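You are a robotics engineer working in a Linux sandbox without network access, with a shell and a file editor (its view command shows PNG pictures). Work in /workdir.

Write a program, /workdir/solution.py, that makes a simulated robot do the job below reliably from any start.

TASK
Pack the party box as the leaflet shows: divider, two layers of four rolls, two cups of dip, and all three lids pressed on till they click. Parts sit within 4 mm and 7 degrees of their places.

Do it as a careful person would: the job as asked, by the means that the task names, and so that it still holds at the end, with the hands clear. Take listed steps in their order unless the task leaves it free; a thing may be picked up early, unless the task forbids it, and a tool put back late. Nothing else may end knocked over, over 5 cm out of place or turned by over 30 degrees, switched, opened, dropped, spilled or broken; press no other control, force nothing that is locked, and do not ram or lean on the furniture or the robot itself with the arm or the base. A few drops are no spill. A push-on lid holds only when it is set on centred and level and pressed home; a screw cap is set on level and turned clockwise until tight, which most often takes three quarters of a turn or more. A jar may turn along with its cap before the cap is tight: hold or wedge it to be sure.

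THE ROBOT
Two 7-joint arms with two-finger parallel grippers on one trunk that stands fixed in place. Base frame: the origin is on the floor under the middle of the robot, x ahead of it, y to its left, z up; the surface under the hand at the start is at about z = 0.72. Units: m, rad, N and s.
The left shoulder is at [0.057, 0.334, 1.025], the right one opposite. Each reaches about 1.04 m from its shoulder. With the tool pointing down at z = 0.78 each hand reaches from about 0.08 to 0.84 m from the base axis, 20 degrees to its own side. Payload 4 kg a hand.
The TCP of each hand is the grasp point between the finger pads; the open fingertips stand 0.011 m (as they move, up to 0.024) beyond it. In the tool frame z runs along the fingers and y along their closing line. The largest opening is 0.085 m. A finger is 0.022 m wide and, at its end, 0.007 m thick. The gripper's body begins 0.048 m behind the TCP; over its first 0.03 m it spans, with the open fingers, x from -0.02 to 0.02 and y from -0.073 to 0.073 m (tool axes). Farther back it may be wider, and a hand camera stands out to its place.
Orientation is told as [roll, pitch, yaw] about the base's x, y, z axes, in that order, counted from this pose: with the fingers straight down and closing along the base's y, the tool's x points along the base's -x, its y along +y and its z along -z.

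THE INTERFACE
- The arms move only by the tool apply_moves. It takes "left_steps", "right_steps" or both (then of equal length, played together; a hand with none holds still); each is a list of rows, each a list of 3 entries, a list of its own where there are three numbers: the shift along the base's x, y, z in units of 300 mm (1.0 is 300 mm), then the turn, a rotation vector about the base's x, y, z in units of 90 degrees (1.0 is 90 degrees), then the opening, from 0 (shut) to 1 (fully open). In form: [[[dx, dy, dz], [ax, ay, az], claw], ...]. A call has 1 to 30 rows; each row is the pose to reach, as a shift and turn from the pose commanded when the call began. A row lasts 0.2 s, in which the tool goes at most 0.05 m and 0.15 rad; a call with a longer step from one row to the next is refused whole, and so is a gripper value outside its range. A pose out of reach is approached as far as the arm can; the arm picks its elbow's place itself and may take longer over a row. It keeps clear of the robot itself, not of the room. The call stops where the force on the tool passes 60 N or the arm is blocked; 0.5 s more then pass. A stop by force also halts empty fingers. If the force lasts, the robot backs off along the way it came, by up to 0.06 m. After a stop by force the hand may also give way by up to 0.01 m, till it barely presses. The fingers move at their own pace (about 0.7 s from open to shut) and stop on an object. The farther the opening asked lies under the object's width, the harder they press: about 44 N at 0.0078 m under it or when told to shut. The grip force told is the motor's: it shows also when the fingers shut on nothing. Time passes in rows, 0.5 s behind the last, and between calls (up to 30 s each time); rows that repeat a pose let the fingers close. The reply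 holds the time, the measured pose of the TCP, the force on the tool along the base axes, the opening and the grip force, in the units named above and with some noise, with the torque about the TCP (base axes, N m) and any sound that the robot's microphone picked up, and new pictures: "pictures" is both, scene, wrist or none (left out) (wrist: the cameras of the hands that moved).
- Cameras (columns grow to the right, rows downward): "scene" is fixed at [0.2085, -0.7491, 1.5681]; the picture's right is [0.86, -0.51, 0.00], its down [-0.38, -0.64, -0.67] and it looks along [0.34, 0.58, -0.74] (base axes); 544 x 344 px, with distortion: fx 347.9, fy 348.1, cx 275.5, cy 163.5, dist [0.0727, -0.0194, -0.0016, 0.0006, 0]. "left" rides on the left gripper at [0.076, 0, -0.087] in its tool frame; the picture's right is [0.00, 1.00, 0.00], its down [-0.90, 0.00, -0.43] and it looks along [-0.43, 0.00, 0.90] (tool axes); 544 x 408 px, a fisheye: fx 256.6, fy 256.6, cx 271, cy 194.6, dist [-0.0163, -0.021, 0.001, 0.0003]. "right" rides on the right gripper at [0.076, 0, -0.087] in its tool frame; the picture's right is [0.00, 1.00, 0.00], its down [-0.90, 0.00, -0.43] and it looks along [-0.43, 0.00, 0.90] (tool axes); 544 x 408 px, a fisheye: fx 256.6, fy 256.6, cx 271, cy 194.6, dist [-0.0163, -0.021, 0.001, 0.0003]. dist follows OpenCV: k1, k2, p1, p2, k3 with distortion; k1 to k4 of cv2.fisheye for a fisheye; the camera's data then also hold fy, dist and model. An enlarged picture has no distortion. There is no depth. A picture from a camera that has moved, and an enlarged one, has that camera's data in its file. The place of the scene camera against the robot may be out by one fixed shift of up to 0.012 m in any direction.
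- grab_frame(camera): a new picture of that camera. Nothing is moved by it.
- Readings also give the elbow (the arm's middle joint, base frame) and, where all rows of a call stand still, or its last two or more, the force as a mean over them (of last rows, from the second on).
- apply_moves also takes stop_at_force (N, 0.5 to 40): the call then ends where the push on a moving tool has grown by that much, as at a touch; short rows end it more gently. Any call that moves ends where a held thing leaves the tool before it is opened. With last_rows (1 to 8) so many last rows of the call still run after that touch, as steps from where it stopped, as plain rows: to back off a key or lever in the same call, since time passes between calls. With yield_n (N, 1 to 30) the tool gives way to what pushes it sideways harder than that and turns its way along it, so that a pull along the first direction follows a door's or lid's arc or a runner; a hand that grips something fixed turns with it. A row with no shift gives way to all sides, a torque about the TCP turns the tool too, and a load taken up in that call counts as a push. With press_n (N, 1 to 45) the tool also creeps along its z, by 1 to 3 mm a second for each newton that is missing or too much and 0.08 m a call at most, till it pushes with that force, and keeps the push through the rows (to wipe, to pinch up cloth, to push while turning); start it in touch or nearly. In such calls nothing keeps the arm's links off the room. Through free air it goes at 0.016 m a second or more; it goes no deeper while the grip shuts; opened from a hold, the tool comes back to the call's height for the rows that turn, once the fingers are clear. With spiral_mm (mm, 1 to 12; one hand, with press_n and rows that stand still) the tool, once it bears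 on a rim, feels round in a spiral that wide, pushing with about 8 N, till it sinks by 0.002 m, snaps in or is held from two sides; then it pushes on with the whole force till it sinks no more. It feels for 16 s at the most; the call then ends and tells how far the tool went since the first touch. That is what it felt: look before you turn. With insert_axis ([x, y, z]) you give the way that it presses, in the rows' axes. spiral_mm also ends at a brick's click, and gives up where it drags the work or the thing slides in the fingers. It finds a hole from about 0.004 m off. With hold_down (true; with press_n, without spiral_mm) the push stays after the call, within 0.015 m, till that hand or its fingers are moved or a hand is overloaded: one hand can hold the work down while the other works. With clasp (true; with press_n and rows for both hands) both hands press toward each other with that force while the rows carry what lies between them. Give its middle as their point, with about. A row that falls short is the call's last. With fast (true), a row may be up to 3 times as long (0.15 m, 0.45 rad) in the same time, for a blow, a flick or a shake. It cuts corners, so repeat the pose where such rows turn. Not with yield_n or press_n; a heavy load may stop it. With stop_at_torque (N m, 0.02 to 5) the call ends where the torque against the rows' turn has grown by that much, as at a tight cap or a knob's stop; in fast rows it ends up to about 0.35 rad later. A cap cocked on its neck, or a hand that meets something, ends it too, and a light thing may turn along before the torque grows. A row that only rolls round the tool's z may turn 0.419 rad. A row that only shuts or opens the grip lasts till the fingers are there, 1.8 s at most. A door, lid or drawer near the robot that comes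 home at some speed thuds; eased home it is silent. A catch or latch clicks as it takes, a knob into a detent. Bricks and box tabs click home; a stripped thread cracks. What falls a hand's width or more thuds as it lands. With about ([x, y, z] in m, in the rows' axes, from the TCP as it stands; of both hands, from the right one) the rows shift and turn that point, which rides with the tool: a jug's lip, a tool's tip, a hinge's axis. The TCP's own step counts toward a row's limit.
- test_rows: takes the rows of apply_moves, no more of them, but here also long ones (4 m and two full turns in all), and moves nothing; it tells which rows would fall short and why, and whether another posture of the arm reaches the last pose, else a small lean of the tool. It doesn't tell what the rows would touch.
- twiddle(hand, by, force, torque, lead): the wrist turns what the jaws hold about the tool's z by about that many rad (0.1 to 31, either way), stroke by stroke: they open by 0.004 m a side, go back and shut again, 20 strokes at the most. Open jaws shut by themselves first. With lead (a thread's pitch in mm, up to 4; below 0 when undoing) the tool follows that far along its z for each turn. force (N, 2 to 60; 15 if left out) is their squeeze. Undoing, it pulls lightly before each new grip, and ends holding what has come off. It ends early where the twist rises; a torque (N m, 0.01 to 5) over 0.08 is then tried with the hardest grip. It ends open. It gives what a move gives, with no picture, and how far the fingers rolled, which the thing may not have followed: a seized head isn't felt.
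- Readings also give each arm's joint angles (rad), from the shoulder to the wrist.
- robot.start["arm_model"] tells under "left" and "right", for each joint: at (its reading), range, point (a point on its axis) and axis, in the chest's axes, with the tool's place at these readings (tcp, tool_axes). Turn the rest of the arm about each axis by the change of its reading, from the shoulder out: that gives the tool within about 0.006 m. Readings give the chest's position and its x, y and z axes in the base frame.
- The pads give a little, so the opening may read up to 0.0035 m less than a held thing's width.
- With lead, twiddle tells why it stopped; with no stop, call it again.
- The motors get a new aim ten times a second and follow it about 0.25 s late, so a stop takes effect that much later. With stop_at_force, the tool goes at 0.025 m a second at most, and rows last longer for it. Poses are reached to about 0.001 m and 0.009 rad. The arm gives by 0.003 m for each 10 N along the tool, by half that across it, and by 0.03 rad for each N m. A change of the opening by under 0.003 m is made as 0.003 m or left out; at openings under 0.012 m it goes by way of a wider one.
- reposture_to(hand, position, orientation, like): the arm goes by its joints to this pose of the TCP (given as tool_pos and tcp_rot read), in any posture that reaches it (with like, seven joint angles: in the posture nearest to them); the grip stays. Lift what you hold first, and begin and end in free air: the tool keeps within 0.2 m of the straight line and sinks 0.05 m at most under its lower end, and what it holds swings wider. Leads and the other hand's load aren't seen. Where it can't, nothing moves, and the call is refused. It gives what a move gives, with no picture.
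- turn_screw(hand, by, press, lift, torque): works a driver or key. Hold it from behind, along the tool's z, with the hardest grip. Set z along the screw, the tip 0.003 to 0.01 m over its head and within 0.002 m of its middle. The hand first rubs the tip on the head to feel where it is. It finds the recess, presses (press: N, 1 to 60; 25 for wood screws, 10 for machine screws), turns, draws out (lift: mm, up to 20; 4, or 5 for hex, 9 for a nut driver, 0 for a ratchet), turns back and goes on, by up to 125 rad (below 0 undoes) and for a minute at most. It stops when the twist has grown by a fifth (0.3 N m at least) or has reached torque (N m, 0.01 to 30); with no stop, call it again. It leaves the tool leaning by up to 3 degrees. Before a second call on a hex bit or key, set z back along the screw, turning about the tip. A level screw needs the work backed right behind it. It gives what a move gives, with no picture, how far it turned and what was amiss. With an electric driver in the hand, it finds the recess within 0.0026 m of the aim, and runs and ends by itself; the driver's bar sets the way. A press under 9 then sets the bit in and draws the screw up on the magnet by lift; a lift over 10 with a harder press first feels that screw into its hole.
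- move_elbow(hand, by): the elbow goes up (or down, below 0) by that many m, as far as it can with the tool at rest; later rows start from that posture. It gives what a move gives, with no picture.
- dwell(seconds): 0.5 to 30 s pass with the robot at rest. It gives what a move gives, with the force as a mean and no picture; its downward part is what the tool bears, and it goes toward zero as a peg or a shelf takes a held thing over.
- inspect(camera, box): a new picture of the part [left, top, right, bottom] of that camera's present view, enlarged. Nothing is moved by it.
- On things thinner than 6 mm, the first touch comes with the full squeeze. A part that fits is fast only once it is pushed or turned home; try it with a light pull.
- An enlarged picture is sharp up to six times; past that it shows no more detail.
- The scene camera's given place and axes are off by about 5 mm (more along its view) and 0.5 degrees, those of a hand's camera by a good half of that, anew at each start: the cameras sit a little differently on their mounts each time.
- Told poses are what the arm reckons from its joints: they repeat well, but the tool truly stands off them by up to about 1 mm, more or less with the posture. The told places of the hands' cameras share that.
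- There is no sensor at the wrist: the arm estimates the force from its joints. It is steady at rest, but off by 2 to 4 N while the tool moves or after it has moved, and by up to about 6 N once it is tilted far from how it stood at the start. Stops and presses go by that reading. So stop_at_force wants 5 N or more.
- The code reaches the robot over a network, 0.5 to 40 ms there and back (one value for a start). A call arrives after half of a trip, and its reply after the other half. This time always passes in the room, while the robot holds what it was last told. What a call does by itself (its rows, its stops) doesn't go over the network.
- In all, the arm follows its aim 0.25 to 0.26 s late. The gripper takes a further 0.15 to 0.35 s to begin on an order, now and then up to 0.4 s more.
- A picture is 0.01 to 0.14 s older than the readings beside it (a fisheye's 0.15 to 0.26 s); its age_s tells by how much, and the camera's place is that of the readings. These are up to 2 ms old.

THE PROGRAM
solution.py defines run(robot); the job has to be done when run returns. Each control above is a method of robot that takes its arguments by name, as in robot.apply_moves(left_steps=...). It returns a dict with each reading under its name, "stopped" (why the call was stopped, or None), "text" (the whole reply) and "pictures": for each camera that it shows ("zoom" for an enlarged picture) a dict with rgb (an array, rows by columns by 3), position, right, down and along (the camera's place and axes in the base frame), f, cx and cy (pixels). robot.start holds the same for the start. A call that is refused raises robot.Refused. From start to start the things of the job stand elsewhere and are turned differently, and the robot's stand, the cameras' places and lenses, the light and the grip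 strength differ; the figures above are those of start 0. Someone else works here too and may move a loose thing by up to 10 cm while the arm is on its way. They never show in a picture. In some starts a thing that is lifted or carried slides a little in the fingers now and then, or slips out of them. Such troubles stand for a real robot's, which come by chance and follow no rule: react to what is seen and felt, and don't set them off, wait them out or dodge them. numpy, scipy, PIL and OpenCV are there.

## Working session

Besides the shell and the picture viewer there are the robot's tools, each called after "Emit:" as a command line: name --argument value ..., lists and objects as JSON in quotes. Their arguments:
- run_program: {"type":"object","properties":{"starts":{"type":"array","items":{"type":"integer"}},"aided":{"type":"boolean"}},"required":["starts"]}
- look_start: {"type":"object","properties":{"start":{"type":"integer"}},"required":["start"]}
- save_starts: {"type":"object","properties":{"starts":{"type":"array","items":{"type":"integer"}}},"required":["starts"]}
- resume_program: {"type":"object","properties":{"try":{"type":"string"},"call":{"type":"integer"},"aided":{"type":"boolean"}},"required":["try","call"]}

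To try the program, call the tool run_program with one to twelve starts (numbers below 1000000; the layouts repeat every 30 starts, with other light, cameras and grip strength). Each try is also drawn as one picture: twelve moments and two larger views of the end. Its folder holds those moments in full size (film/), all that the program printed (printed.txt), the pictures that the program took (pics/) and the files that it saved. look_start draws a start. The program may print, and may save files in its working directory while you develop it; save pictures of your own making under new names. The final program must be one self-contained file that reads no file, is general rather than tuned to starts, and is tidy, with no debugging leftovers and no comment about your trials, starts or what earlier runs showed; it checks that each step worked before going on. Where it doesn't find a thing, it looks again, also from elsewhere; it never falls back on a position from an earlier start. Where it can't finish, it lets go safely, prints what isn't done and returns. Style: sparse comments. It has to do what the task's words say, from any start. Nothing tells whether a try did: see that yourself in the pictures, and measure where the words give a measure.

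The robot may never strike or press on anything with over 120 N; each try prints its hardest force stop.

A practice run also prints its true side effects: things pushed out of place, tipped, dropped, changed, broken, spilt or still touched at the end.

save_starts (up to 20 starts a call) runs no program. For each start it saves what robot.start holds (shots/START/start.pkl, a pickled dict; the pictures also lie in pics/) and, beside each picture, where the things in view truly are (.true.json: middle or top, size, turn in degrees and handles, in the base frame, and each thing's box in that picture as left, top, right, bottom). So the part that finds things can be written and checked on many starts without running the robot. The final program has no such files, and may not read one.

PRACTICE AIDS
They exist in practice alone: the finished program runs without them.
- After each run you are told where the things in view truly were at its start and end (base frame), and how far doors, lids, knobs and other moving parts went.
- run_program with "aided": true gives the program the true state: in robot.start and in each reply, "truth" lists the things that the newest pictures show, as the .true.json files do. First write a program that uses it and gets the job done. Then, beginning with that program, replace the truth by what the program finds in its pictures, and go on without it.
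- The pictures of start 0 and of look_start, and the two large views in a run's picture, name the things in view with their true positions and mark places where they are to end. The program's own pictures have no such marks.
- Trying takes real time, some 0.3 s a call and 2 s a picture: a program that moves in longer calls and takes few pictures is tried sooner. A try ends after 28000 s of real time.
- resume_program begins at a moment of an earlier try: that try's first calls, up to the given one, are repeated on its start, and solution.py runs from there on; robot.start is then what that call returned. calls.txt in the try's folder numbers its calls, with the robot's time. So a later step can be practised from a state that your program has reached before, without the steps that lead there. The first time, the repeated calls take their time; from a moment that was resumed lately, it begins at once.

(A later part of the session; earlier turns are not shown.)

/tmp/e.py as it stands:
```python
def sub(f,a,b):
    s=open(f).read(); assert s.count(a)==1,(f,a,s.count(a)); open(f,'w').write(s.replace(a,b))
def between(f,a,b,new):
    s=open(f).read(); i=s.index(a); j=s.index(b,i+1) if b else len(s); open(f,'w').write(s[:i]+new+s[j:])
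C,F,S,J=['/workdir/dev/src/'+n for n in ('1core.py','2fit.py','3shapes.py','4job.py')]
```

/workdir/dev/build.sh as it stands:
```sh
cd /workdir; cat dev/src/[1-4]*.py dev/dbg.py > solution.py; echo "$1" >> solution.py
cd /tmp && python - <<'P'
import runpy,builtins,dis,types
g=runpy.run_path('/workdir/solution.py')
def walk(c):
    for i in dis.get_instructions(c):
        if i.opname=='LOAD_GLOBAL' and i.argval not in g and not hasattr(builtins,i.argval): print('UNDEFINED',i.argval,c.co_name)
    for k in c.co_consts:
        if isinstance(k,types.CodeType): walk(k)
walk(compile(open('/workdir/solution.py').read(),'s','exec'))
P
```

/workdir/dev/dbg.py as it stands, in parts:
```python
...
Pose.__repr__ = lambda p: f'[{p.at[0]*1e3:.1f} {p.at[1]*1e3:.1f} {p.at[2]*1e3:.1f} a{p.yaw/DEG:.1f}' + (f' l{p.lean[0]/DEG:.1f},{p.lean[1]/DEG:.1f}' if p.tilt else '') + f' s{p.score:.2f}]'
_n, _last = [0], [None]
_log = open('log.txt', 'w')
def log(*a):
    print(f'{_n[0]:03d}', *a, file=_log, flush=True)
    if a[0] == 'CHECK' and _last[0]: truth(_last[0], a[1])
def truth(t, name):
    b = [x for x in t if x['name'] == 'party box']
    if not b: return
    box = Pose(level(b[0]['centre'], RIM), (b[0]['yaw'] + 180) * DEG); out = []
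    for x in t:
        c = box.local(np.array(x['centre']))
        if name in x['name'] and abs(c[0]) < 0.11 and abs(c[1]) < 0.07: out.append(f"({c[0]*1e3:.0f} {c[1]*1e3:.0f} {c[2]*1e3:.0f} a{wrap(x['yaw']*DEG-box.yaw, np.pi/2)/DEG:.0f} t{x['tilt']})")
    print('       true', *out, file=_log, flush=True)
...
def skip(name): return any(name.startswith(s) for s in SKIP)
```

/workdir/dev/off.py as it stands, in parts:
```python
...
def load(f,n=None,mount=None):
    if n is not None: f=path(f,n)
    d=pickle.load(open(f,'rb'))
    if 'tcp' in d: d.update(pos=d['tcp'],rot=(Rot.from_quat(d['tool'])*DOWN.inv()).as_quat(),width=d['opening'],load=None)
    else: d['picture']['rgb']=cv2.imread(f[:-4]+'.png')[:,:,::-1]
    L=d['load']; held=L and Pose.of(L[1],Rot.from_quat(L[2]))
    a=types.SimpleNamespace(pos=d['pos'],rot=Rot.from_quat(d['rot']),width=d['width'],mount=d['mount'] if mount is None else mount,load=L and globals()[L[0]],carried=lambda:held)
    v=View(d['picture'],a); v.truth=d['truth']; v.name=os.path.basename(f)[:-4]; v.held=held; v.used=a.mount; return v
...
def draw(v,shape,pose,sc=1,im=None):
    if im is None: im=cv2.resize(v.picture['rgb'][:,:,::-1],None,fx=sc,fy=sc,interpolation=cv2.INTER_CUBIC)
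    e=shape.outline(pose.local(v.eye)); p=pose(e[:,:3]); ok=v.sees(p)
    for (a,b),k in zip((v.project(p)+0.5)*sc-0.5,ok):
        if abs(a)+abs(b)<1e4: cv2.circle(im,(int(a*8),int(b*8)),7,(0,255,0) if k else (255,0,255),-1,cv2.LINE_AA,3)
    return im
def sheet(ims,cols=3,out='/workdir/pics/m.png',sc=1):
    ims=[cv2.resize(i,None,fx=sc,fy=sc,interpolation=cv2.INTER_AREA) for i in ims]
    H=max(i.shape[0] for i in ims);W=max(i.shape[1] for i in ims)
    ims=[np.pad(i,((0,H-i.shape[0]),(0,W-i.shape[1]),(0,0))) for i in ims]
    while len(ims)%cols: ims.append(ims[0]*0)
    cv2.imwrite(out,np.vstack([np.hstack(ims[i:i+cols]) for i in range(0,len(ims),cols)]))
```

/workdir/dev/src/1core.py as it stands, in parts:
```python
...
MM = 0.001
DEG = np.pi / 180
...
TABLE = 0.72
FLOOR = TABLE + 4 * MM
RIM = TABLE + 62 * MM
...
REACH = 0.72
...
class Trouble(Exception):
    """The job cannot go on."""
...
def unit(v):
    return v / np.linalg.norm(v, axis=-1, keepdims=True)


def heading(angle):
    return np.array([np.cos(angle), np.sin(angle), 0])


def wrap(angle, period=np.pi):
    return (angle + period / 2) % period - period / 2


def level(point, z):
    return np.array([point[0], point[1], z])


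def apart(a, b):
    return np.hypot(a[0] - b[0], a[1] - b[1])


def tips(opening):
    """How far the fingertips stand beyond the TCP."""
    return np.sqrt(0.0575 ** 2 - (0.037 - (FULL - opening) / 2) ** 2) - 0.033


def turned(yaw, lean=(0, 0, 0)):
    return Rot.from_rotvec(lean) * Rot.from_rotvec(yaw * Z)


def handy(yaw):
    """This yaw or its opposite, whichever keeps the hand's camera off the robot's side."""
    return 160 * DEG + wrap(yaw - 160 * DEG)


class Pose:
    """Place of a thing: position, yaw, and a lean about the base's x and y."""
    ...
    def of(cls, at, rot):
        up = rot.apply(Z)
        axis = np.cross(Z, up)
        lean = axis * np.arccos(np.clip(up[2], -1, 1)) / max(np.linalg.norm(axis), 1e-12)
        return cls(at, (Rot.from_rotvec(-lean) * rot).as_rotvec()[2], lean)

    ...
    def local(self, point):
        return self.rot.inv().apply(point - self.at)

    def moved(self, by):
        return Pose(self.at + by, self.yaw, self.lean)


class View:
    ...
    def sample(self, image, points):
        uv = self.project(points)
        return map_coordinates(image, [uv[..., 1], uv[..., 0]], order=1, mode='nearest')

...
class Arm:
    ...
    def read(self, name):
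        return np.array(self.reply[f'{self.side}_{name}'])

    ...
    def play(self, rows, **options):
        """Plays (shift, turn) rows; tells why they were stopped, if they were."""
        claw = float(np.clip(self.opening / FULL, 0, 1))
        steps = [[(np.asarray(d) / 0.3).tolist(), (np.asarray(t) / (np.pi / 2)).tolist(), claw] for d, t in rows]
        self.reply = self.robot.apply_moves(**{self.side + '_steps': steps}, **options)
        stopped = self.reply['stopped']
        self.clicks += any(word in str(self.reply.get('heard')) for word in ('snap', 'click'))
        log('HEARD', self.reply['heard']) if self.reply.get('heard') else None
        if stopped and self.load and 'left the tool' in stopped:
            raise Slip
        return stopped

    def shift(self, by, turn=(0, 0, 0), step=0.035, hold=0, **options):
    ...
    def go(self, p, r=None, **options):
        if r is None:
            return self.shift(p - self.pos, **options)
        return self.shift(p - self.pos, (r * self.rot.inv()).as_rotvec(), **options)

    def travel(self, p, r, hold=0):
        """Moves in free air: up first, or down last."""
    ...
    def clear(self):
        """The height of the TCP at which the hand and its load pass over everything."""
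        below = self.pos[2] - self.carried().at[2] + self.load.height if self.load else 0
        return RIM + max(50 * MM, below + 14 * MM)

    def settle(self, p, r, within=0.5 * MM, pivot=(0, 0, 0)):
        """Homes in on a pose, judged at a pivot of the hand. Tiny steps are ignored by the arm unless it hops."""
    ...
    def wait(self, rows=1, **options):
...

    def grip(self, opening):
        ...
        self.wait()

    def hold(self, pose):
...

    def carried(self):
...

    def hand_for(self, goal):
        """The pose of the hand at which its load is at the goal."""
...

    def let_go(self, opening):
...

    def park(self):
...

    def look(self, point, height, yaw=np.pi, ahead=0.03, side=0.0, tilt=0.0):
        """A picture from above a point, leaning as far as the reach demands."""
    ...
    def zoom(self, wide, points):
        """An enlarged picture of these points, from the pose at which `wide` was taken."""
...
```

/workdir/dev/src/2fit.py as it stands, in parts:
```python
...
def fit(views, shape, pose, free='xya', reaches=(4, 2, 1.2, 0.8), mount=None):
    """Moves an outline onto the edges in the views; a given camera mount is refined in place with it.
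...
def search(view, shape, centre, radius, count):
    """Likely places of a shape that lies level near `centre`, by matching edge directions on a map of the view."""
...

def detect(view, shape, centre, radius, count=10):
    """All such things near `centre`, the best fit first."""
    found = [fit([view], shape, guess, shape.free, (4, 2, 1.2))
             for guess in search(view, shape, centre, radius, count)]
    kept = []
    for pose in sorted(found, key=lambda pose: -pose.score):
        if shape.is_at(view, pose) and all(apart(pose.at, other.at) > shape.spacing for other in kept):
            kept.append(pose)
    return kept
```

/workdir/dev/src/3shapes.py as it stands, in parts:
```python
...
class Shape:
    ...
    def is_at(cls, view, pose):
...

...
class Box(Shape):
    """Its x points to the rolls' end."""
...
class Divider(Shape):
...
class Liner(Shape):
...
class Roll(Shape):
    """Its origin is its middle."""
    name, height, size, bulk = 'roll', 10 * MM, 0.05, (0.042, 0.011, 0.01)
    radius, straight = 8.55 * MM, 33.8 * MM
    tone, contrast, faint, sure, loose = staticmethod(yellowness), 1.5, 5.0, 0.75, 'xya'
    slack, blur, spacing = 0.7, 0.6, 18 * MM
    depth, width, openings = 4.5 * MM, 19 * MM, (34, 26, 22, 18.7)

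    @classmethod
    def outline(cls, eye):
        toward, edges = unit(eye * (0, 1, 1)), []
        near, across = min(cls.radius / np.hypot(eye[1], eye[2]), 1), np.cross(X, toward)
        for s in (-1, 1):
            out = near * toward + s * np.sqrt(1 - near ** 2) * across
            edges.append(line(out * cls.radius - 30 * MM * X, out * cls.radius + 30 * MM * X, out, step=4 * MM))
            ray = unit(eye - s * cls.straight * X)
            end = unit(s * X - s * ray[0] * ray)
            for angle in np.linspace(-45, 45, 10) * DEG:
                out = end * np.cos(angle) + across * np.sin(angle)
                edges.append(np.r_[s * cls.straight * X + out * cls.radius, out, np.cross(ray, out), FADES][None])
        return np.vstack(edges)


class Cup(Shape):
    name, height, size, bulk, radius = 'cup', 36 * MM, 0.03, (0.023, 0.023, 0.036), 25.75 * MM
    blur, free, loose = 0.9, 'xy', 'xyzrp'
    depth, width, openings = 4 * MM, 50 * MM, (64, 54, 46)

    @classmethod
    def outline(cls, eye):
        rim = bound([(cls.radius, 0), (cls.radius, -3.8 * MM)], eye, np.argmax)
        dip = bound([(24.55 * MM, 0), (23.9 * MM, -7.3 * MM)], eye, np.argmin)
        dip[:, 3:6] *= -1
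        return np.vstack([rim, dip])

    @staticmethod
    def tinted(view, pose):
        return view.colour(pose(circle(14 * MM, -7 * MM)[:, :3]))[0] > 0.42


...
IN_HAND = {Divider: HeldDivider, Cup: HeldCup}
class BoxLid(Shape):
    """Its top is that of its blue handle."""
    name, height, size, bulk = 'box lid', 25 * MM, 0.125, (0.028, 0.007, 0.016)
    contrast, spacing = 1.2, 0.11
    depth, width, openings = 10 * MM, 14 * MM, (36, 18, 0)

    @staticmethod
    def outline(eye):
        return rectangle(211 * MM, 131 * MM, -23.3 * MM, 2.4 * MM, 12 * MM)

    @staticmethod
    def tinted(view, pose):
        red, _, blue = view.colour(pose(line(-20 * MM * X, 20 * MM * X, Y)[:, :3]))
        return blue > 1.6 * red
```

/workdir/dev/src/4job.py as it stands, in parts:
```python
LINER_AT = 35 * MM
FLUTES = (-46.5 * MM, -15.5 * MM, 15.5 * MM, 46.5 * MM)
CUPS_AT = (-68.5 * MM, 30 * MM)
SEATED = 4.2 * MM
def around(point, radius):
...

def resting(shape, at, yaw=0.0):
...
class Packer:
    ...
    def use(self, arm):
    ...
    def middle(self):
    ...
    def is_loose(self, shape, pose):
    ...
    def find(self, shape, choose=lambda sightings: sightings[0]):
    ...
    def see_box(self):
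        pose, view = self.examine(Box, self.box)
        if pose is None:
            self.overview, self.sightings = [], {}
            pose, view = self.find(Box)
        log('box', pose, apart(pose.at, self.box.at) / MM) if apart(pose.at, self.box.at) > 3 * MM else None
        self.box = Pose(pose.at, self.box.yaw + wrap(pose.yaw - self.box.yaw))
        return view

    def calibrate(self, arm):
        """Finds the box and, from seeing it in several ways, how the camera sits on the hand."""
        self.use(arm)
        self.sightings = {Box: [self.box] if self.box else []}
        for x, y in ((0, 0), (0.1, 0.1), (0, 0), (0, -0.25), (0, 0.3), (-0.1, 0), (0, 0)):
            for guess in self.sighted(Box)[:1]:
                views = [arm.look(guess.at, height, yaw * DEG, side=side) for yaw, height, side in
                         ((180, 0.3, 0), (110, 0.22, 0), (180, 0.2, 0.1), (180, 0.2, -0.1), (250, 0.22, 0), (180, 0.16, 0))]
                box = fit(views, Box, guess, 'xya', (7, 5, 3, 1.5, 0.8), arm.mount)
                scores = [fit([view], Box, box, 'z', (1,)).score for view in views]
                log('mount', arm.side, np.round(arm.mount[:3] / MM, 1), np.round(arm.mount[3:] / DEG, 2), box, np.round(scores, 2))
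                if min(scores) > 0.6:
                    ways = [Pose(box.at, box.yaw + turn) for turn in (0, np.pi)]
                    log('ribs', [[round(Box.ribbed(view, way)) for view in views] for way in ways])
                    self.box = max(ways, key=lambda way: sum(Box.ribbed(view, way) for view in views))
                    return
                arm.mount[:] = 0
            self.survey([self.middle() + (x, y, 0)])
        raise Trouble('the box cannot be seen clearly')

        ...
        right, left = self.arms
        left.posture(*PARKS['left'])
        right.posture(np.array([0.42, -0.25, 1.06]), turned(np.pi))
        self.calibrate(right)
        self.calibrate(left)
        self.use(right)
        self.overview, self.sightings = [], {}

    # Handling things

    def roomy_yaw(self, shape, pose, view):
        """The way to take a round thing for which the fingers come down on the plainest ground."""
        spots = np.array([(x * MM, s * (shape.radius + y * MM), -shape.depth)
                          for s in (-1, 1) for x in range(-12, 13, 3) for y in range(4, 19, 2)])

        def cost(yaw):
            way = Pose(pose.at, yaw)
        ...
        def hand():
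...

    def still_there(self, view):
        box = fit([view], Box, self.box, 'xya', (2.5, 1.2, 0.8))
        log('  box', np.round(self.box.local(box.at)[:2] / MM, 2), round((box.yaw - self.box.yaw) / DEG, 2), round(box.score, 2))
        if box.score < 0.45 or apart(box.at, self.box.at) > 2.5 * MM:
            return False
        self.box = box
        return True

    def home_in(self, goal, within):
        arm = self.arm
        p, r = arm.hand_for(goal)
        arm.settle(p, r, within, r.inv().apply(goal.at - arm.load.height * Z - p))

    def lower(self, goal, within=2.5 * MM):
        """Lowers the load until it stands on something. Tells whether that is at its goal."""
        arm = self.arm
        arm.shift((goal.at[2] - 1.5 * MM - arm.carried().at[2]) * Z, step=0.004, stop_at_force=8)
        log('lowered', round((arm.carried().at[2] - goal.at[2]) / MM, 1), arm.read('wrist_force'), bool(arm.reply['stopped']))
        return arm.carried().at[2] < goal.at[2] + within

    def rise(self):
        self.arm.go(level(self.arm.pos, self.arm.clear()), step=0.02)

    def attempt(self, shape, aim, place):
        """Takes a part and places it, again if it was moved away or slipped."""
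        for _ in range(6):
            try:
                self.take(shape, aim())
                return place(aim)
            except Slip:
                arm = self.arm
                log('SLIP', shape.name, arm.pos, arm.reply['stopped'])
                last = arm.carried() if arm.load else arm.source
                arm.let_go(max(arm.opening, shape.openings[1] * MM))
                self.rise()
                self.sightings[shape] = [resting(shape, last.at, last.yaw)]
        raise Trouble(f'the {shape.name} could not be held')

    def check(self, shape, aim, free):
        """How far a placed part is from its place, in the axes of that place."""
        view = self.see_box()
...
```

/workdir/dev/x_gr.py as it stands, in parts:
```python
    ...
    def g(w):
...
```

View /workdir/pics/m.png

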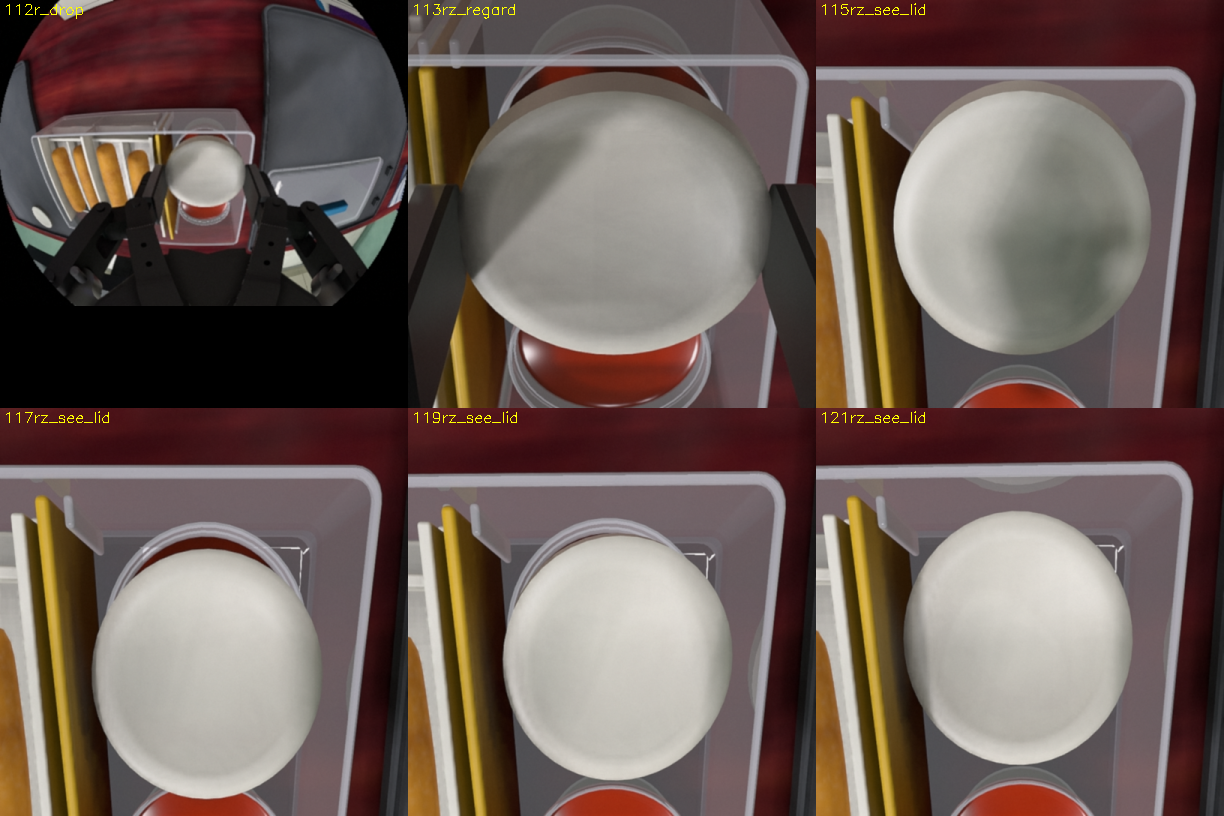

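```bash
cd /workdir; cat > /tmp/a.py <<'P'
exec(open('/workdir/dev/off.py').read())
d='runs/029_start14/'
L=lambda n: load(glob.glob(d+f'{n:03d}*.pkl')[0])
ims=[]
for ns in ((92,93,94),(100,101,102)):
    v0=L(ns[0]); g=(v0.hand.local(v0.held.at), v0.hand.rot.inv()*v0.held.rot)
    for n in ns:
        v=L(n); e=Pose.of(v.hand(g[0]),v.hand.rot*g[1])
        def s(p): return f"{np.round(e.local(p.at)/MM,2)} {np.round((e.rot.inv()*p.rot).as_rotvec()[:2]/DEG,1)} {p.score:.2f}"
        print(v.name,*[s(fit([v],HeldCup,e,fr,(1.5,1,.6,.4))) for fr in ('xy','xyz','xyzrp')],sep=' | ')
    print('   hand',v.hand)
    ims.append(draw(v,HeldCup,fit([v],HeldCup,e,'xy',(1.5,1,.6))))
sheet(ims,2)
P
python /tmp/a.py
```

```text
092r_examine | [ 0.16 -0.32  0.  ] [0. 0.] 0.91 | [ 0.1  -0.33  0.09] [0. 0.] 0.91 | [ 0.03 -0.3   0.24] [-0.2  0.2] 0.91
093r_bring | [-0.04 -0.23  0.  ] [0. 0.] 0.93 | [-0.17 -0.2   0.18] [0. 0.] 0.94 | [-0.1  -0.25  0.05] [ 0.2 -0.1] 0.93
094rz_regard | [-0.1  -0.11  0.  ] [0. 0.] 0.92 | [-0.13 -0.11  0.05] [0. 0.] 0.92 | [ 0.24 -0.02 -0.72] [-0.5 -1. ] 0.96
   hand [610.20 -310.90 843.50 a176.82 l-0.7,0.6 s0.00]
100r_examine | [-0.    0.43  0.  ] [0. 0.] 0.85 | [ 0.17  0.43 -0.24] [0. 0.] 0.84 | [-0.05  0.41  0.24] [0.1 0.7] 0.84
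101r_bring | [ 0.47  0.04 -0.01] [0. 0.] 0.90 | [0.19 0.05 0.38] [0. 0.] 0.93 | [ 0.12 -0.01  0.56] [0.4 0.3] 0.93
102rz_regard | [ 0.32  0.19 -0.  ] [0. 0.] 0.95 | [0.14 0.19 0.26] [0. 0.] 0.94 | [ 0.41  0.21 -0.29] [-0.  -0.7] 0.97
   hand [550.60 -306.70 843.00 a176.93 l-0.5,0.4 s0.00]
```

View /workdir/pics/m.png

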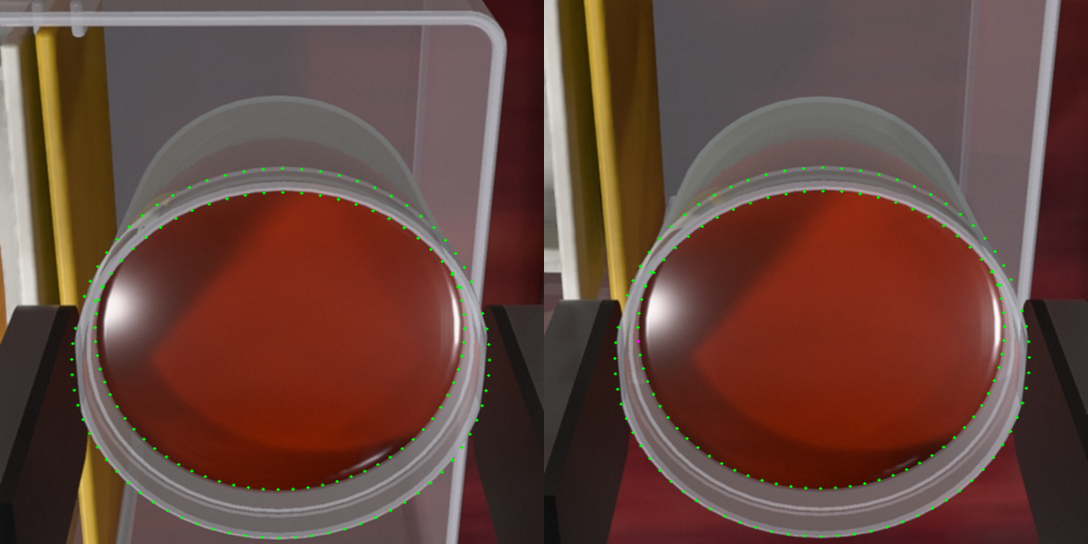

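```bash
cd /workdir; cat > /tmp/a.py <<'P'
exec(open('/workdir/dev/off.py').read())
d='runs/029_start14/'
L=lambda n: load(glob.glob(d+f'{n:03d}*.pkl')[0])
ims=[]
v0=L(140); g=(v0.hand.local(v0.held.at), v0.hand.rot.inv()*v0.held.rot); print(g[0]*1e3)
for n in (140,141,142,143):
    v=L(n); e=Pose.of(v.hand(g[0]),v.hand.rot*g[1])
    def s(p): return f"{np.round(e.local(p.at)/MM,2)} {np.round((e.rot.inv()*p.rot).as_rotvec()/DEG,1)} {p.score:.2f}"
    print(v.name,*[s(fit([v],BoxLid,e,fr,(3,2,1.2,.8))) for fr in ('xya','xyza','xyzarp')],sep=' | ')
    if n in (140,141): ims.append(draw(v,BoxLid,e,2)[:620,150:950])
sheet(ims,2)
P
python /tmp/a.py; grep -h SLIP runs/0[12]*/log.txt | cut -c1-120 | sort | uniq -c
```

```text
[  0.06663632   1.20704964 -15.50495223]
140r_examine | [-0.45 -0.97 -0.  ] [ 0.  -0.  -0.1] 0.79 | [-0.45 -0.99  0.42] [-0.  -0.   0.1] 0.81 | [-2.15 -2.9  -0.06] [ 2.2 -2.  -0.9] 0.91
141r_bring | [ 0.06 -1.35 -0.04] [-0. -0. -0.] 0.99 | [ 0.14 -1.4   0.3 ] [-0.  -0.  -0.1] 1.00 | [ 0.   -2.12  0.37] [ 0.7 -0.1 -0.1] 1.00
142r_close | [ 0.1  -1.4  -0.03] [0. 0. 0.] 1.00 | [ 0.15 -1.45  0.27] [ 0.   0.  -0.1] 1.00 | [ 0.15 -2.66  0.25] [ 1.2 -0.  -0.1] 1.00
143r_close | [-0.27  1.38  0.02] [-0.   0.   0.2] 0.66 | [-0.59  0.66 -1.49] [-0.  -0.   0.2] 0.86 | [ 0.47 -6.09 -4.88] [ 5.4  2.4 -0.9] 0.83
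      1 041 SLIP roll [0.5595 0.1661 0.7542] None
      1 051 SLIP roll [0.6659 0.167  0.7536] None
      1 059 SLIP liner [ 0.6675 -0.4962  0.8358] stopped in row 4 (right hand): the held thing left the tool; the commanded pose
      1 072 SLIP roll [0.559  0.276  0.7545] None
```

View /workdir/pics/m.png

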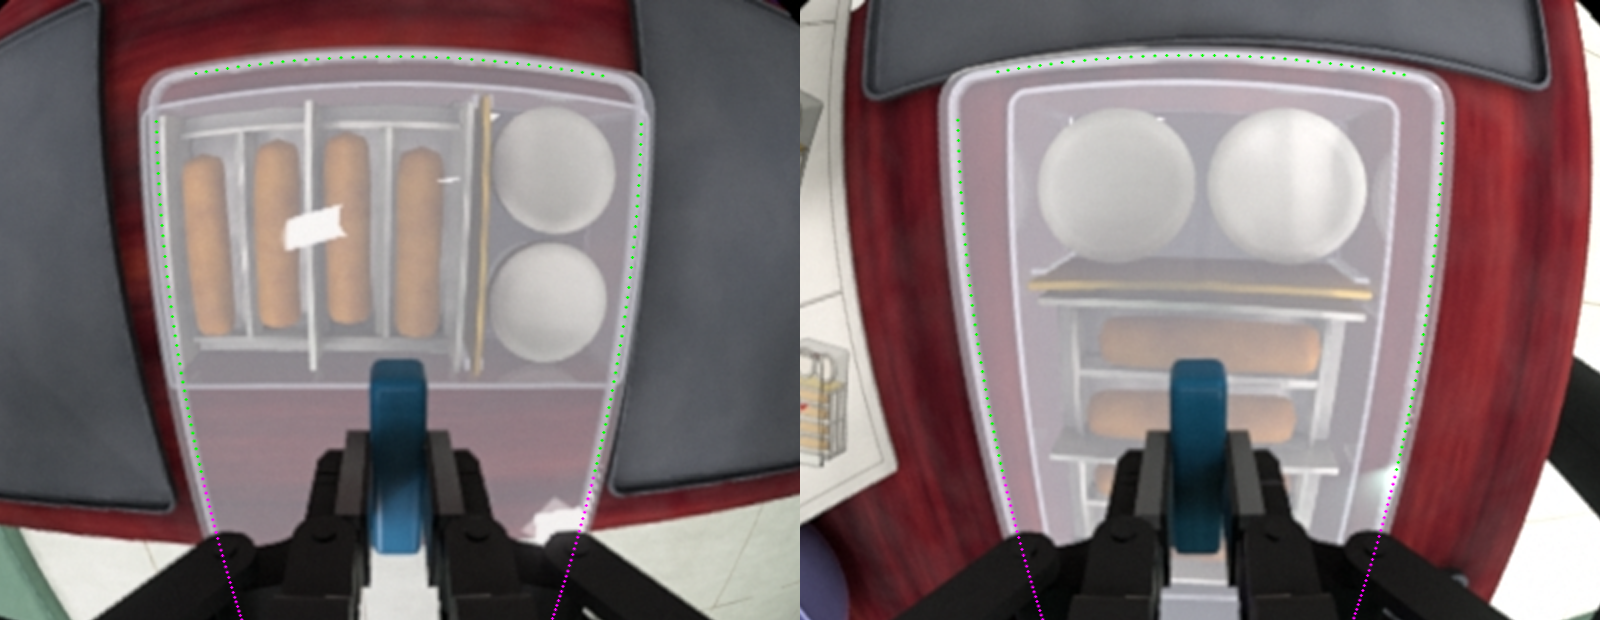

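```bash
cd /workdir; cp -r dev/src dev/old/src_ctx5a; python - <<'P'
exec(open('/tmp/e.py').read())
sub(S,"4.5 * MM, 19 * MM, (34, 26, 22, 18.7)","4.5 * MM, 20.2 * MM, (34, 26, 20.15)")
sub(S,'''    """Its origin is its middle."""
''','''    """Its origin is its middle. The jaws close to less than a millimetre under its width, or they would crush it."""
''')
sub(S,"blur, free, loose = 0.9, 'xy', 'xyzrp'","blur, free, loose = 0.9, 'xy', 'xyz'")
sub(S,"contrast, spacing = 1.2, 0.11","contrast, spacing, loose = 1.2, 0.11, 'xyza'")
sub(C,"""        log('HEARD', self.reply['heard']) if self.reply.get('heard') else None
""","""        log('HEARD', self.reply['heard']) if self.reply.get('heard') else None
        log('STOP', stopped[:110]) if stopped else None
""")
between(F,"def detect(",None,'''def detect(view, shape, centre, radius, count=10):
    """All such things near `centre`, the best fit first. Large ones also show their height."""
    free = shape.free + 'z' * (shape.size > 0.08)
    found = [fit([view], shape, guess, free, (4, 2, 1.2)) for guess in search(view, shape, centre, radius, count)]
    kept = []
    for pose in sorted(found, key=lambda pose: -pose.score):
        alone = all(apart(pose.at, other.at) > shape.spacing for other in kept)
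        if alone and abs(pose.at[2] - centre[2]) < 15 * MM and shape.is_at(view, pose):
            kept.append(pose)
    return kept
''')
sub(J,"CUPS_AT = (-68.5 * MM, 30 * MM)","CUPS_AT = (-68.5 * MM, 29.7 * MM)")
sub(J,"""        self.box = Pose(pose.at, self.box.yaw + wrap(pose.yaw - self.box.yaw))
        return view
""","""        guess = Pose(level(pose.at, RIM), self.box.yaw + wrap(pose.yaw - self.box.yaw))
        self.box = fit([view], Box, guess, 'xya', (1.5, 1))
        return view
""")
sub(J,"box = fit(views, Box, guess, 'xya', (7, 5, 3, 1.5, 0.8), arm.mount)","box = fit(views, Box, Pose(level(guess.at, RIM), guess.yaw), 'xya', (7, 5, 3, 1.5, 0.8), arm.mount)")
between(J,"    # Handling things",None,'''    def still_there(self, view):
        box = fit([view], Box, self.box, 'xya', (2.5, 1.2, 0.8))
        log('  box', np.round(self.box.local(box.at)[:2] / MM, 2), round((box.yaw - self.box.yaw) / DEG, 2), round(box.score, 2)) if box.score < 0.7 or apart(box.at, self.box.at) > MM else None
        if box.score < 0.45 or apart(box.at, self.box.at) > 2.5 * MM:
            return False
        self.box = box
        return True

    def visit(self, approach):
        """Goes to a pose by the box, anew if the box was moved meanwhile. Gives the picture from there."""
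        for _ in range(4):
            view = approach()
            if self.still_there(view):
                return view
            self.see_box()
        raise Trouble('the box does not stay in its place')

    # Handling things

    def roomy_yaw(self, shape, pose, view):
        """The way to take a round thing for which the fingers come down on the plainest ground."""
        spots = np.array([(x * MM, s * (shape.radius + y * MM), -shape.depth)
                          for s in (-1, 1) for x in range(-12, 13, 3) for y in range(4, 19, 2)])

        def cost(yaw):
            way = Pose(pose.at, yaw)
            tones = np.log(view.sample(view.rgb.sum(-1), way(spots)) + 30).reshape(2, -1)
            return np.ptp(tones, axis=1).sum() + 10 * abs(self.arm.pitch([way])) + 0.1 * abs(yaw - np.pi)
        return min(np.arange(90, 271, 15) * DEG, key=cost)

    def fetch(self, shape, goal):
        """Finds a part, with the arm that best reaches both it and its goal."""
        def choose(sightings):
            def effort(choice):
                arm, pose = choice
                stretch = max(arm.stretch(p.at + 0.03 * Z, p.rot) for p in (pose, goal))
                return max(stretch, REACH - 0.02) + 0.005 * (arm is not self.arm) + 0.01 * apart(pose.at, goal.at)
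            arm, pose = min(((arm, pose) for arm in self.arms for pose in sightings), key=effort)
            self.use(arm)
            return pose
        return self.find(shape, choose)

    def pick(self, shape, pose, first, goal):
        """Picks up a part that was seen in the `first` picture."""
        arm = self.arm
        pose = Pose(pose.at, handy(pose.yaw) if 'a' in shape.free else self.roomy_yaw(shape, pose, first))
        pitch = Rot.from_rotvec(arm.pitch([pose.moved(0.03 * Z), goal.moved(0.04 * Z)]) * Y)
        arm.source, arm.opening = pose, shape.openings[0] * MM

        def hand():
            r = pose.rot * pitch
            return pose.at - shape.depth * Z + r.apply(Z) * tips(shape.width), r

        p, r = hand()
        arm.travel(p + (shape.depth + 25 * MM) * Z, r, hold=3)
        view = arm.view()
        top = fit([first, view], shape, pose, shape.free + 'z', (4, 2, 1.2)).at[2]
        log('  top', round((top - FLOOR - shape.height) / MM, 1))
        top = min((FLOOR + shape.height, TABLE + shape.height, top), key=lambda z: abs(z - top) + 3 * MM * (z == top))
        near = fit([view], shape, Pose(level(pose.at, top), pose.yaw), shape.free, (3, 1.5, 1))
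        log('near', shape.name, near, np.round((near.at - pose.at) / MM, 1), 'pitch', round(pitch.as_rotvec()[1] / DEG))
        if not shape.is_at(view, near) or apart(near.at, pose.at) > 4 * MM:
            raise Slip
        arm.source = pose = near
        p, r = hand()
        arm.go(p + (shape.depth + 10 * MM) * Z, r)
        if arm.go(p, r, step=0.005, stop_at_force=7) and arm.pos[2] > p[2] + 2 * MM:
            raise Slip
        arm.settle(p, r, 0.8 * MM)
        for _ in range(5):
            for opening in shape.openings[1:]:
                arm.grip(opening * MM)
            log('grip', arm.width, arm.squeeze)
            if arm.width < shape.width + 0.45 * MM or arm.squeeze > 5:
                break
        if abs(arm.width - shape.width) > max(2 * MM, 0.04 * shape.width):
            raise Slip
        arm.load = shape
        arm.hold(pose if shape.width > 15 * MM else Pose.of(pose.at, arm.rot * pitch.inv()))
        self.rise()

    def regard(self, view, zoom=False):
        """Measures how the load sits in the hand."""
        arm, expected = self.arm, self.arm.carried()
        shape = IN_HAND.get(arm.load, arm.load)
        pose = max((fit([view], shape, expected, shape.loose, reaches) for reaches in ((1, 0.6), (3, 2, 1.2, 0.8))),
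                   key=lambda p: p.score)
        if pose.score < 0.75:
            starts = [Pose(expected([x, 0, z]), expected.yaw, expected.lean + expected.rot.apply(Y) * pitch)
                      for x in (-6 * MM, 0, 6 * MM) for z in (0, -4 * MM) for pitch in (-8 * DEG, 0, 8 * DEG)]
            poses = [fit([view], shape, start, shape.loose, (4, 2, 1.2, 0.8)) for start in starts]
            pose = max([pose] + poses, key=lambda p: p.score - 10 * np.linalg.norm(p.at - expected.at))
        if pose.score < 0.45:
            log('not in hand', pose)
            raise Slip
        if zoom:
            view = arm.zoom(view, around(pose.at - shape.height / 2 * Z, shape.size + 6 * MM))
            pose = fit([view], shape, pose, shape.loose, (1, 0.6, 0.4))
        log('held', shape.name, np.round(expected.local(pose.at) / MM, 1), np.round((expected.rot.inv() * pose.rot).as_rotvec() / DEG, 1), round(pose.score, 2)) if pose.score < 0.75 or np.linalg.norm(expected.local(pose.at)) > 1.5 * MM else None
        arm.hold(pose)
        return view

    def hover(self, goal, z, turn=0.0):
        """The load over its goal, with its bottom at this height."""
        return Pose(level(goal.at, z + self.arm.load.height), goal.yaw + turn)

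    def over(self, goal, z):
        """The load over its goal, with the fingertips at this height."""
        p, r = self.arm.hand_for(goal)
        lowest = min((p + r.apply([x, 0, -tips(self.arm.width)]))[2] for x in (-11 * MM, 11 * MM))
        return goal.moved((z - lowest) * Z)

    def bring(self, aim, gap=5 * MM):
        """Carries the load over its place, a gap above the rim."""
        def approach():
            arm.travel(*arm.hand_for(self.hover(aim(), RIM + gap)), hold=3)
            return arm.view()

        arm = self.arm
        self.regard(self.see_box())
        return self.visit(approach)

    def home_in(self, goal, within):
        arm = self.arm
        p, r = arm.hand_for(goal)
        arm.settle(p, r, within, r.inv().apply(goal.at - arm.load.height * Z - p))

    def lower(self, goal, within=2.5 * MM):
        """Lowers the load until it stands on something. Tells whether that is at its goal."""
        arm = self.arm
        arm.shift((goal.at[2] - 1.5 * MM - arm.carried().at[2]) * Z, step=0.003, stop_at_force=8)
        log('lowered', round((arm.carried().at[2] - goal.at[2]) / MM, 1), arm.read('wrist_force'), bool(arm.reply['stopped']))
        return arm.carried().at[2] < goal.at[2] + within

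    def rise(self):
        self.arm.go(level(self.arm.pos, self.arm.clear()), step=0.02)

    def release(self, opening):
        self.arm.let_go(opening)
        self.rise()

    def poise(self, point, yaw):
        """Holds the shut fingertips just over a point in the box. Tells whether the box has stayed."""
        arm = self.arm
        arm.opening = 0.0
        r = turned(yaw)
        r = r * Rot.from_rotvec(arm.pitch([Pose(point + tips(0) * Z, yaw)]) * Y)
        p = point + r.apply(Z) * tips(0) + abs(r.apply(X)[2]) * 11 * MM * Z
        arm.travel(p + 25 * MM * Z, r, hold=3)
        if not self.still_there(arm.view()):
            return False
        arm.go(p + 4 * MM * Z, r, step=0.01, stop_at_force=8)
        if not arm.reply['stopped']:
            arm.settle(p + 4 * MM * Z, r, 0.7 * MM)
        return True

    def nudge(self, point, way, yaw=None, depth=4 * MM):
        """Slides a thing by a light touch on its top."""
        arm = self.arm
        if self.poise(point, handy(np.arctan2(way[1], way[0]) + np.pi / 2) if yaw is None else yaw):
            stopped = arm.shift(-(4 * MM + depth) * Z, step=0.0006, stop_at_force=6)
            log('  nudge', np.round(self.box.rot.inv().apply(way)[:2] / MM, 1), 'touch', round((arm.pos[2] - tips(0) - point[2]) / MM, 1), bool(stopped), arm.read('wrist_force'))
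            arm.shift(way, step=0.0008)
        self.rise()

    def push(self, point, yaw):
        """Presses on a lid until it clicks, or as hard as any lid could need."""
        arm, clicks = self.arm, self.arm.clicks
        if self.poise(point, yaw):
            lowest = arm.pos[2] - 12 * MM
            while arm.clicks == clicks and arm.read('wrist_force')[2] < 51 and arm.pos[2] > lowest:
                if arm.shift(-2.5 * MM * Z, step=0.0013, hold=1):
                    break
            log('  push', round((arm.pos[2] - lowest) / MM - 8, 1), arm.read('wrist_force'), arm.clicks > clicks)
        self.rise()

    def attempt(self, shape, aim, place, secure):
        """Takes a part, places it and makes sure of it; again if it was moved away, slipped or went astray."""
        astray = None
        for _ in range(7):
            try:
                pose, view = astray or self.fetch(shape, aim())
                self.pick(shape, pose, view, aim())
                place()
            except Slip:
                arm = self.arm
                log('SLIP', shape.name, arm.pos, bool(arm.load))
                last = arm.carried() if arm.load else arm.source
                self.release(max(arm.opening, shape.openings[1] * MM))
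                if self.is_loose(shape, last):
                    astray, self.sightings[shape] = None, [resting(shape, last.at, last.yaw)]
                    continue
            astray = secure()
            if not astray:
                return
        raise Trouble(f'the {shape.name} could not be put in its place')

    def check(self, shape, aim, free):
        """Where a placed part is, how far that is from its place, and the picture."""
        view = self.see_box()
        goal = aim()
        starts = [goal.moved(goal.rot.apply(X) * x * MM) for x in (0, -8, 8)]
        pose = max((fit([view], shape, start, free, (4, 2.5, 1.5, 1)) for start in starts), key=lambda p: p.score)
        log('CHECK', shape.name, np.round(self.box.local(pose.at) / MM, 1), np.round((goal.rot.inv() * pose.rot).as_rotvec() / DEG, 1), round(pose.score, 2))
        if pose.score < 0.5:
            raise Trouble(f'the {shape.name} is not to be seen in its place')
        return pose, goal.at - pose.at, view

    def stray(self, shape, aim, free):
        """A part that does not sit in its place, with the picture of it."""
        pose, miss, view = self.check(shape, aim, free)
        if np.hypot(*miss[:2]) > 3.2 * MM or abs(miss[2]) > 3.2 * MM or pose.tilt > 3 * DEG:
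            return pose, view
        return None

    def put_back(self):
        """Sets the load down where it was taken."""
        arm = self.arm
        try:
            if arm.load:
                opening = arm.load.openings[0] * MM
                arm.travel(*arm.hand_for(arm.source.moved(20 * MM * Z)))
                self.home_in(arm.source.moved(20 * MM * Z), 0.5 * MM)
                self.lower(arm.source.moved(1.5 * MM * Z))
                self.release(opening)
        except Slip:
            self.release(arm.opening + 8 * MM)

    # The leaflet's steps

    def divider(self):
        def aim():
            return self.spot(Box.slot, 0, FLOOR + Divider.height, np.pi / 2)

        def enter():
            """Turned a little it passes the rim easily, and it centres the box as it is straightened."""
            arm, low = self.arm, RIM + Box.ribs + 7 * MM
            self.regard(self.bring(aim, 8 * MM))
            arm.go(*arm.hand_for(self.hover(aim(), RIM + 8 * MM, 20 * DEG)))
            if not self.lower(self.hover(aim(), low + 1.5 * MM, 20 * DEG)):
                return False
            arm.go(*arm.hand_for(self.hover(aim(), low)))
            for near, far in np.array([(0, 0), (0, 0), (0, 0.5), (0, -0.5), (0.4, 0.4), (-0.4, -0.4)]) * MM:
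                arm.wait(2)
                view = arm.view()
                if not self.still_there(view) or not self.still_there(self.regard(view, zoom=True)):
                    break
                goal = aim()
                goal = Pose(goal([goal.local(arm.carried().at)[0], (near + far) / 2, 0]), goal.yaw + (far - near) / 0.118)
                self.home_in(self.hover(goal, low), 0.25 * MM)
                stopped = arm.shift(-13 * MM * Z, step=0.0012, stop_at_force=6)
                log('  try', near / MM, far / MM, round(arm.carried().at[2]*1e3-54, 1), 'STOP' if stopped else 'in')
                if not stopped and self.lower(goal, 12 * MM):
                    return True
                arm.shift((low + Divider.height - arm.carried().at[2]) * Z)
            return False

        def slide_in():
            for _ in range(4):
                if enter():
                    return self.release(15 * MM)
                self.rise()
            raise Trouble('the divider does not go in')

        self.attempt(Divider, aim, slide_in, lambda: self.stray(Divider, aim, 'xya'))

    def liner(self, layer):
        def aim():
            return self.spot(LINER_AT, 0, FLOOR + layer * Liner.height, np.pi / 2)

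        def set_in():
            for _ in range(5):
                self.regard(self.bring(aim))
                self.home_in(self.hover(aim(), RIM + 3 * MM), 0.5 * MM)
                if self.lower(aim(), 3.5 * MM):
                    return self.release(15 * MM)
                self.rise()
            raise Trouble('the liner does not go in')

        self.attempt(Liner, aim, set_in, lambda: self.stray(Liner, aim, 'xyzarp'))

    def roll(self, layer, flute):
        top = FLOOR + layer * Liner.height

        def aim():
            return self.spot(LINER_AT + flute, 0, top - 14 * MM, np.pi / 2)

        def lay():
            """The fingers do not fit in a flute, and they need room from the divider and the wall."""
            arm = self.arm
            self.regard(self.bring(aim))
            room = (26 if layer == 1 else 21) * MM
            u = np.clip(LINER_AT + flute, Box.slot + 1.5 * MM + room, 100.5 * MM - room)
            goal = self.over(self.spot(u, 0, top, np.pi / 2), top + (1 + layer * 0.7) * MM)
            self.home_in(Pose(level(goal.at, arm.carried().at[2]), goal.yaw), 0.6 * MM)
            arm.go(*arm.hand_for(goal), step=0.005, stop_at_force=7)
            self.release(24 * MM)

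        def straighten():
            for _ in range(6):
                pose, miss, _ = self.check(Roll, aim, 'xya')
                if np.linalg.norm(miss) < 3 * MM and abs(pose.yaw - aim().yaw) < 5.5 * DEG:
                    return
                riding = np.linalg.norm(miss) > 7.5 * MM
                self.nudge(pose.at + (Roll.height + 4 * MM * riding) * Z, miss, aim().yaw, 2.5 * MM)
            raise Trouble('a roll does not lie in its flute')

        self.attempt(Roll, aim, lay, straighten)

    def cup_spot(self, side, above=0.0):
        return self.spot(CUPS_AT[0], side * CUPS_AT[1], FLOOR + Cup.height + above, np.pi / 2)

    def look_at_cup(self, side):
        return self.visit(lambda: self.arm.look(self.cup_spot(side).at, 0.15, self.cup_spot(side).yaw, ahead=0.0))

    def see_cup(self, side):
        view, spot = self.look_at_cup(side), self.cup_spot(side)
        cup = fit([view], Cup, spot, 'xy', (6, 3, 1.5))
        if not Cup.is_at(view, cup):
            cup = min(detect(view, Cup, spot.at, 0.035), key=lambda p: apart(p.at, spot.at), default=None)
        if cup is None:
            raise Trouble('a cup does not stand in its place')
        cup = fit([self.arm.zoom(view, around(cup.at, 0.036))], Cup, Pose(cup.at, spot.yaw), 'xy', (1.2, 0.6, 0.4))
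        log('cup', np.round(self.box.local(cup.at)[:2] / MM, 2), round(cup.score, 2))
        return cup

    def see_lid(self, side):
        view, spot = self.look_at_cup(side), self.cup_spot(side, SEATED)
        rough = max((fit([view], CupLid, spot.moved(heading(a) * 4 * MM), 'xyz', (7, 4, 2)) for a in np.arange(4) * np.pi / 2),
                    key=lambda lid: lid.score - 10 * abs(lid.at[2] - spot.at[2]))
        close = self.arm.zoom(view, around(spot.at, 0.044))
        starts = [Pose(level(rough.at, spot.at[2] + tilt * 25 * MM), spot.yaw, heading(a) * tilt)
                  for tilt, count in ((0, 1), (8 * DEG, 6), (22 * DEG, 4)) for a in spot.yaw + np.arange(count) * 2 * np.pi / count]
        lids = [fit([close], CupLid, start, 'xyzrp', (3, 2, 1.2, 0.6)) for start in starts]
        lid = max(lids, key=lambda lid: lid.score and np.exp(-(lid.misses / 0.4) ** 2).mean())
        log('lid', np.round(self.box.local(lid.at) / MM + (0, 0, 22), 1), np.round(self.box.rot.inv().apply(lid.rot.apply(Z))[:2] / DEG, 1), round(lid.score, 2))
        if lid.score < 0.4:
            raise Trouble('a lid does not lie on its cup')
        return lid

    def centre(self, side, see, within):
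        """Slides a cup by the inner side of its rim or lid until it is in its place."""
        for tries_left in range(5, -1, -1):
            pose = see(side)
            miss = level(self.cup_spot(side).at - pose.at, 0)
            u, v, _ = np.abs(self.box.rot.inv().apply(miss))
            if u < 2.4 * MM and v < (within if tries_left > 1 else max(within, 2 * MM)):
                return
            if tries_left:
                self.nudge(pose.at - side * 14 * MM * self.box.rot.apply(Y), miss + 0.4 * MM * unit(miss))
        raise Trouble('a cup cannot be set in its place')

    def cup(self, side):
        def aim():
            return self.cup_spot(side)

        def stand():
            """The fingers do not fit beside it in the box, so they let go just over the rim."""
            arm = self.arm
            self.regard(self.bring(aim, 8 * MM), zoom=True)
            goal = self.over(aim(), RIM + 1.2 * MM)
            self.home_in(Pose(level(goal.at, arm.carried().at[2]), goal.yaw), 0.6 * MM)
            if not arm.go(*arm.hand_for(goal), step=0.005, stop_at_force=8):
                self.home_in(goal, 0.4 * MM)
            log('release', np.round(self.box.local(arm.carried().at - Cup.height * arm.carried().rot.apply(Z)) / MM, 1), np.round(arm.carried().lean[:2] / DEG, 1))
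            self.release(55 * MM)

        self.attempt(Cup, aim, stand, lambda: self.centre(side, self.see_cup, 1.3 * MM))

    def cup_lid(self, side):
        cup = clicks = None

        def drop():
            def approach():
                nonlocal cup, goal
                cup = self.see_cup(side)
                goal = self.over(cup, RIM + 1.5 * MM)
                arm.travel(*arm.hand_for(goal.moved(6 * MM * Z)), hold=3)
                return arm.view()

            nonlocal cup, clicks
            arm, goal = self.arm, None
            clicks = arm.clicks
            self.regard(self.see_box(), zoom=True)
            self.regard(self.visit(approach), zoom=True)
            goal = self.over(cup, RIM + 1.5 * MM)
            arm.go(*arm.hand_for(goal), step=0.004, stop_at_force=8)
            self.home_in(goal, 0.2 * MM)
            cup = self.box.local(cup.at)
            self.release(60 * MM)

        def seat():
            for _ in range(12):
                lid = self.see_lid(side)
                miss = level(self.box(cup) - lid.at, 0)
                low = level(lid.rot.apply(Z), 0)
                if lid.tilt < 2.5 * DEG and lid.at[2] < FLOOR + Cup.height + 6.5 * MM:
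                    self.push(lid.at, lid.yaw)
                    if self.arm.clicks > clicks:
                        return self.centre(side, self.see_lid, (1.3 if side < 0 else 2.4) * MM)
                elif 2.5 * DEG <= lid.tilt < 15 * DEG:
                    self.nudge(lid(11.5 * MM * lid.rot.inv().apply(unit(low))), -unit(low) * (np.linalg.norm(miss) + MM))
                else:
                    self.nudge(lid.at + 8 * MM * lid.tilt * Z, miss, depth=16 * MM * lid.tilt + 4 * MM)
            raise Trouble('a cup lid does not click')

        self.attempt(CupLid, lambda: self.cup_spot(side, SEATED), drop, seat)

    def box_lid(self):
        def aim():
            return self.spot(0, 0, RIM + BoxLid.height - 7 * MM)

        def set_on():
            for x, y in np.array([(0, 0), (0, 0), (0, 1), (0, -1), (1, 0), (-1, 0)]) * MM:
                self.regard(self.bring(aim, 25 * MM))
                goal = self.hover(aim().moved(self.box.rot.apply([x, y, 0])), RIM + 3 * MM)
                self.arm.go(*self.arm.hand_for(goal), step=0.01)
                self.home_in(goal, 0.3 * MM)
                if self.lower(aim(), 3.5 * MM):
                    return self.release(30 * MM)
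                self.rise()
            raise Trouble('the box lid does not go on')

        def press():
            pose, miss, view = self.check(BoxLid, aim, 'xyzarp')
            clicks = self.arm.clicks
            if np.linalg.norm(miss) < 4 * MM and pose.tilt < 1.5 * DEG:
                self.push(level(pose.at, aim().at[2]), pose.yaw)
                pose, miss, view = self.check(BoxLid, aim, 'xyzarp')
            return None if self.arm.clicks > clicks else (pose, view)

        self.attempt(BoxLid, aim, set_on, press)

    def steps(self):
        yield 'finding the box', self.prepare, ()
        yield 'divider', self.divider, ()
        for layer in (1, 2):
            yield f'liner {layer}', self.liner, (layer,)
            for i, flute in enumerate(FLUTES):
                yield f'roll {i + 1} of layer {layer}', self.roll, (layer, flute)
        for i, side in enumerate((-1, 1)):
            yield f'cup {i + 1}', self.cup, (side,)
        for i, side in enumerate((-1, 1)):
            yield f'cup lid {i + 1}', self.cup_lid, (side,)
        yield 'box lid', self.box_lid, ()


def run(robot):
    packer = Packer(robot)
    steps = list(packer.steps())
    for i, (name, step, arguments) in enumerate(steps):
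        if skip(name): continue  #dev
        log('==', name, packer.arm.reply['clock'])
        try:
            step(*arguments)
        except (Trouble, robot.Refused) as trouble:
            print(f'Stopped: {trouble}. Not done:', ', '.join(step[0] for step in steps[i:]))
            break
    else:
        print('The box is packed and all three lids clicked.')
    try:
        packer.put_back()
        packer.arm.park()
    except (Trouble, robot.Refused) as trouble:
        print(f'The arm could not be drawn back: {trouble}')
''')
P
sed -i 's/for t in x\b/for t in x/' dev/dbg.py; python - <<'P'
exec(open('/tmp/e.py').read())
sub('/workdir/dev/dbg.py',"if name in x['name'] and abs","if (name in x['name']) and (name != 'roll' or apart(c, _chk[0]) < 0.016) and abs")
sub('/workdir/dev/dbg.py',"    if a[0] == 'CHECK' and _last[0]: truth(_last[0], a[1])","    if a[0] == 'CHECK' and _last[0]: _chk[0] = a[2] * MM; truth(_last[0], a[1])")
sub('/workdir/dev/dbg.py',"_n, _last = [0], [None]","_n, _last, _chk = [0], [None], [None]")
sub('/workdir/dev/dbg.py',"    print(f'{_n[0]:03d}', *a, file=_log, flush=True)","    print(f'{_n[0]:03d}', *a, file=_log, flush=True, end=' ' if a[0] == 'CHECK' and _last[0] else '\\n')")
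sub('/workdir/dev/dbg.py',"    if not b: return\n","    if not b: return print(file=_log)\n")
sub('/workdir/dev/dbg.py',"'       true'","'true'")
P
bash dev/build.sh ""
```

```text
(no output)
```

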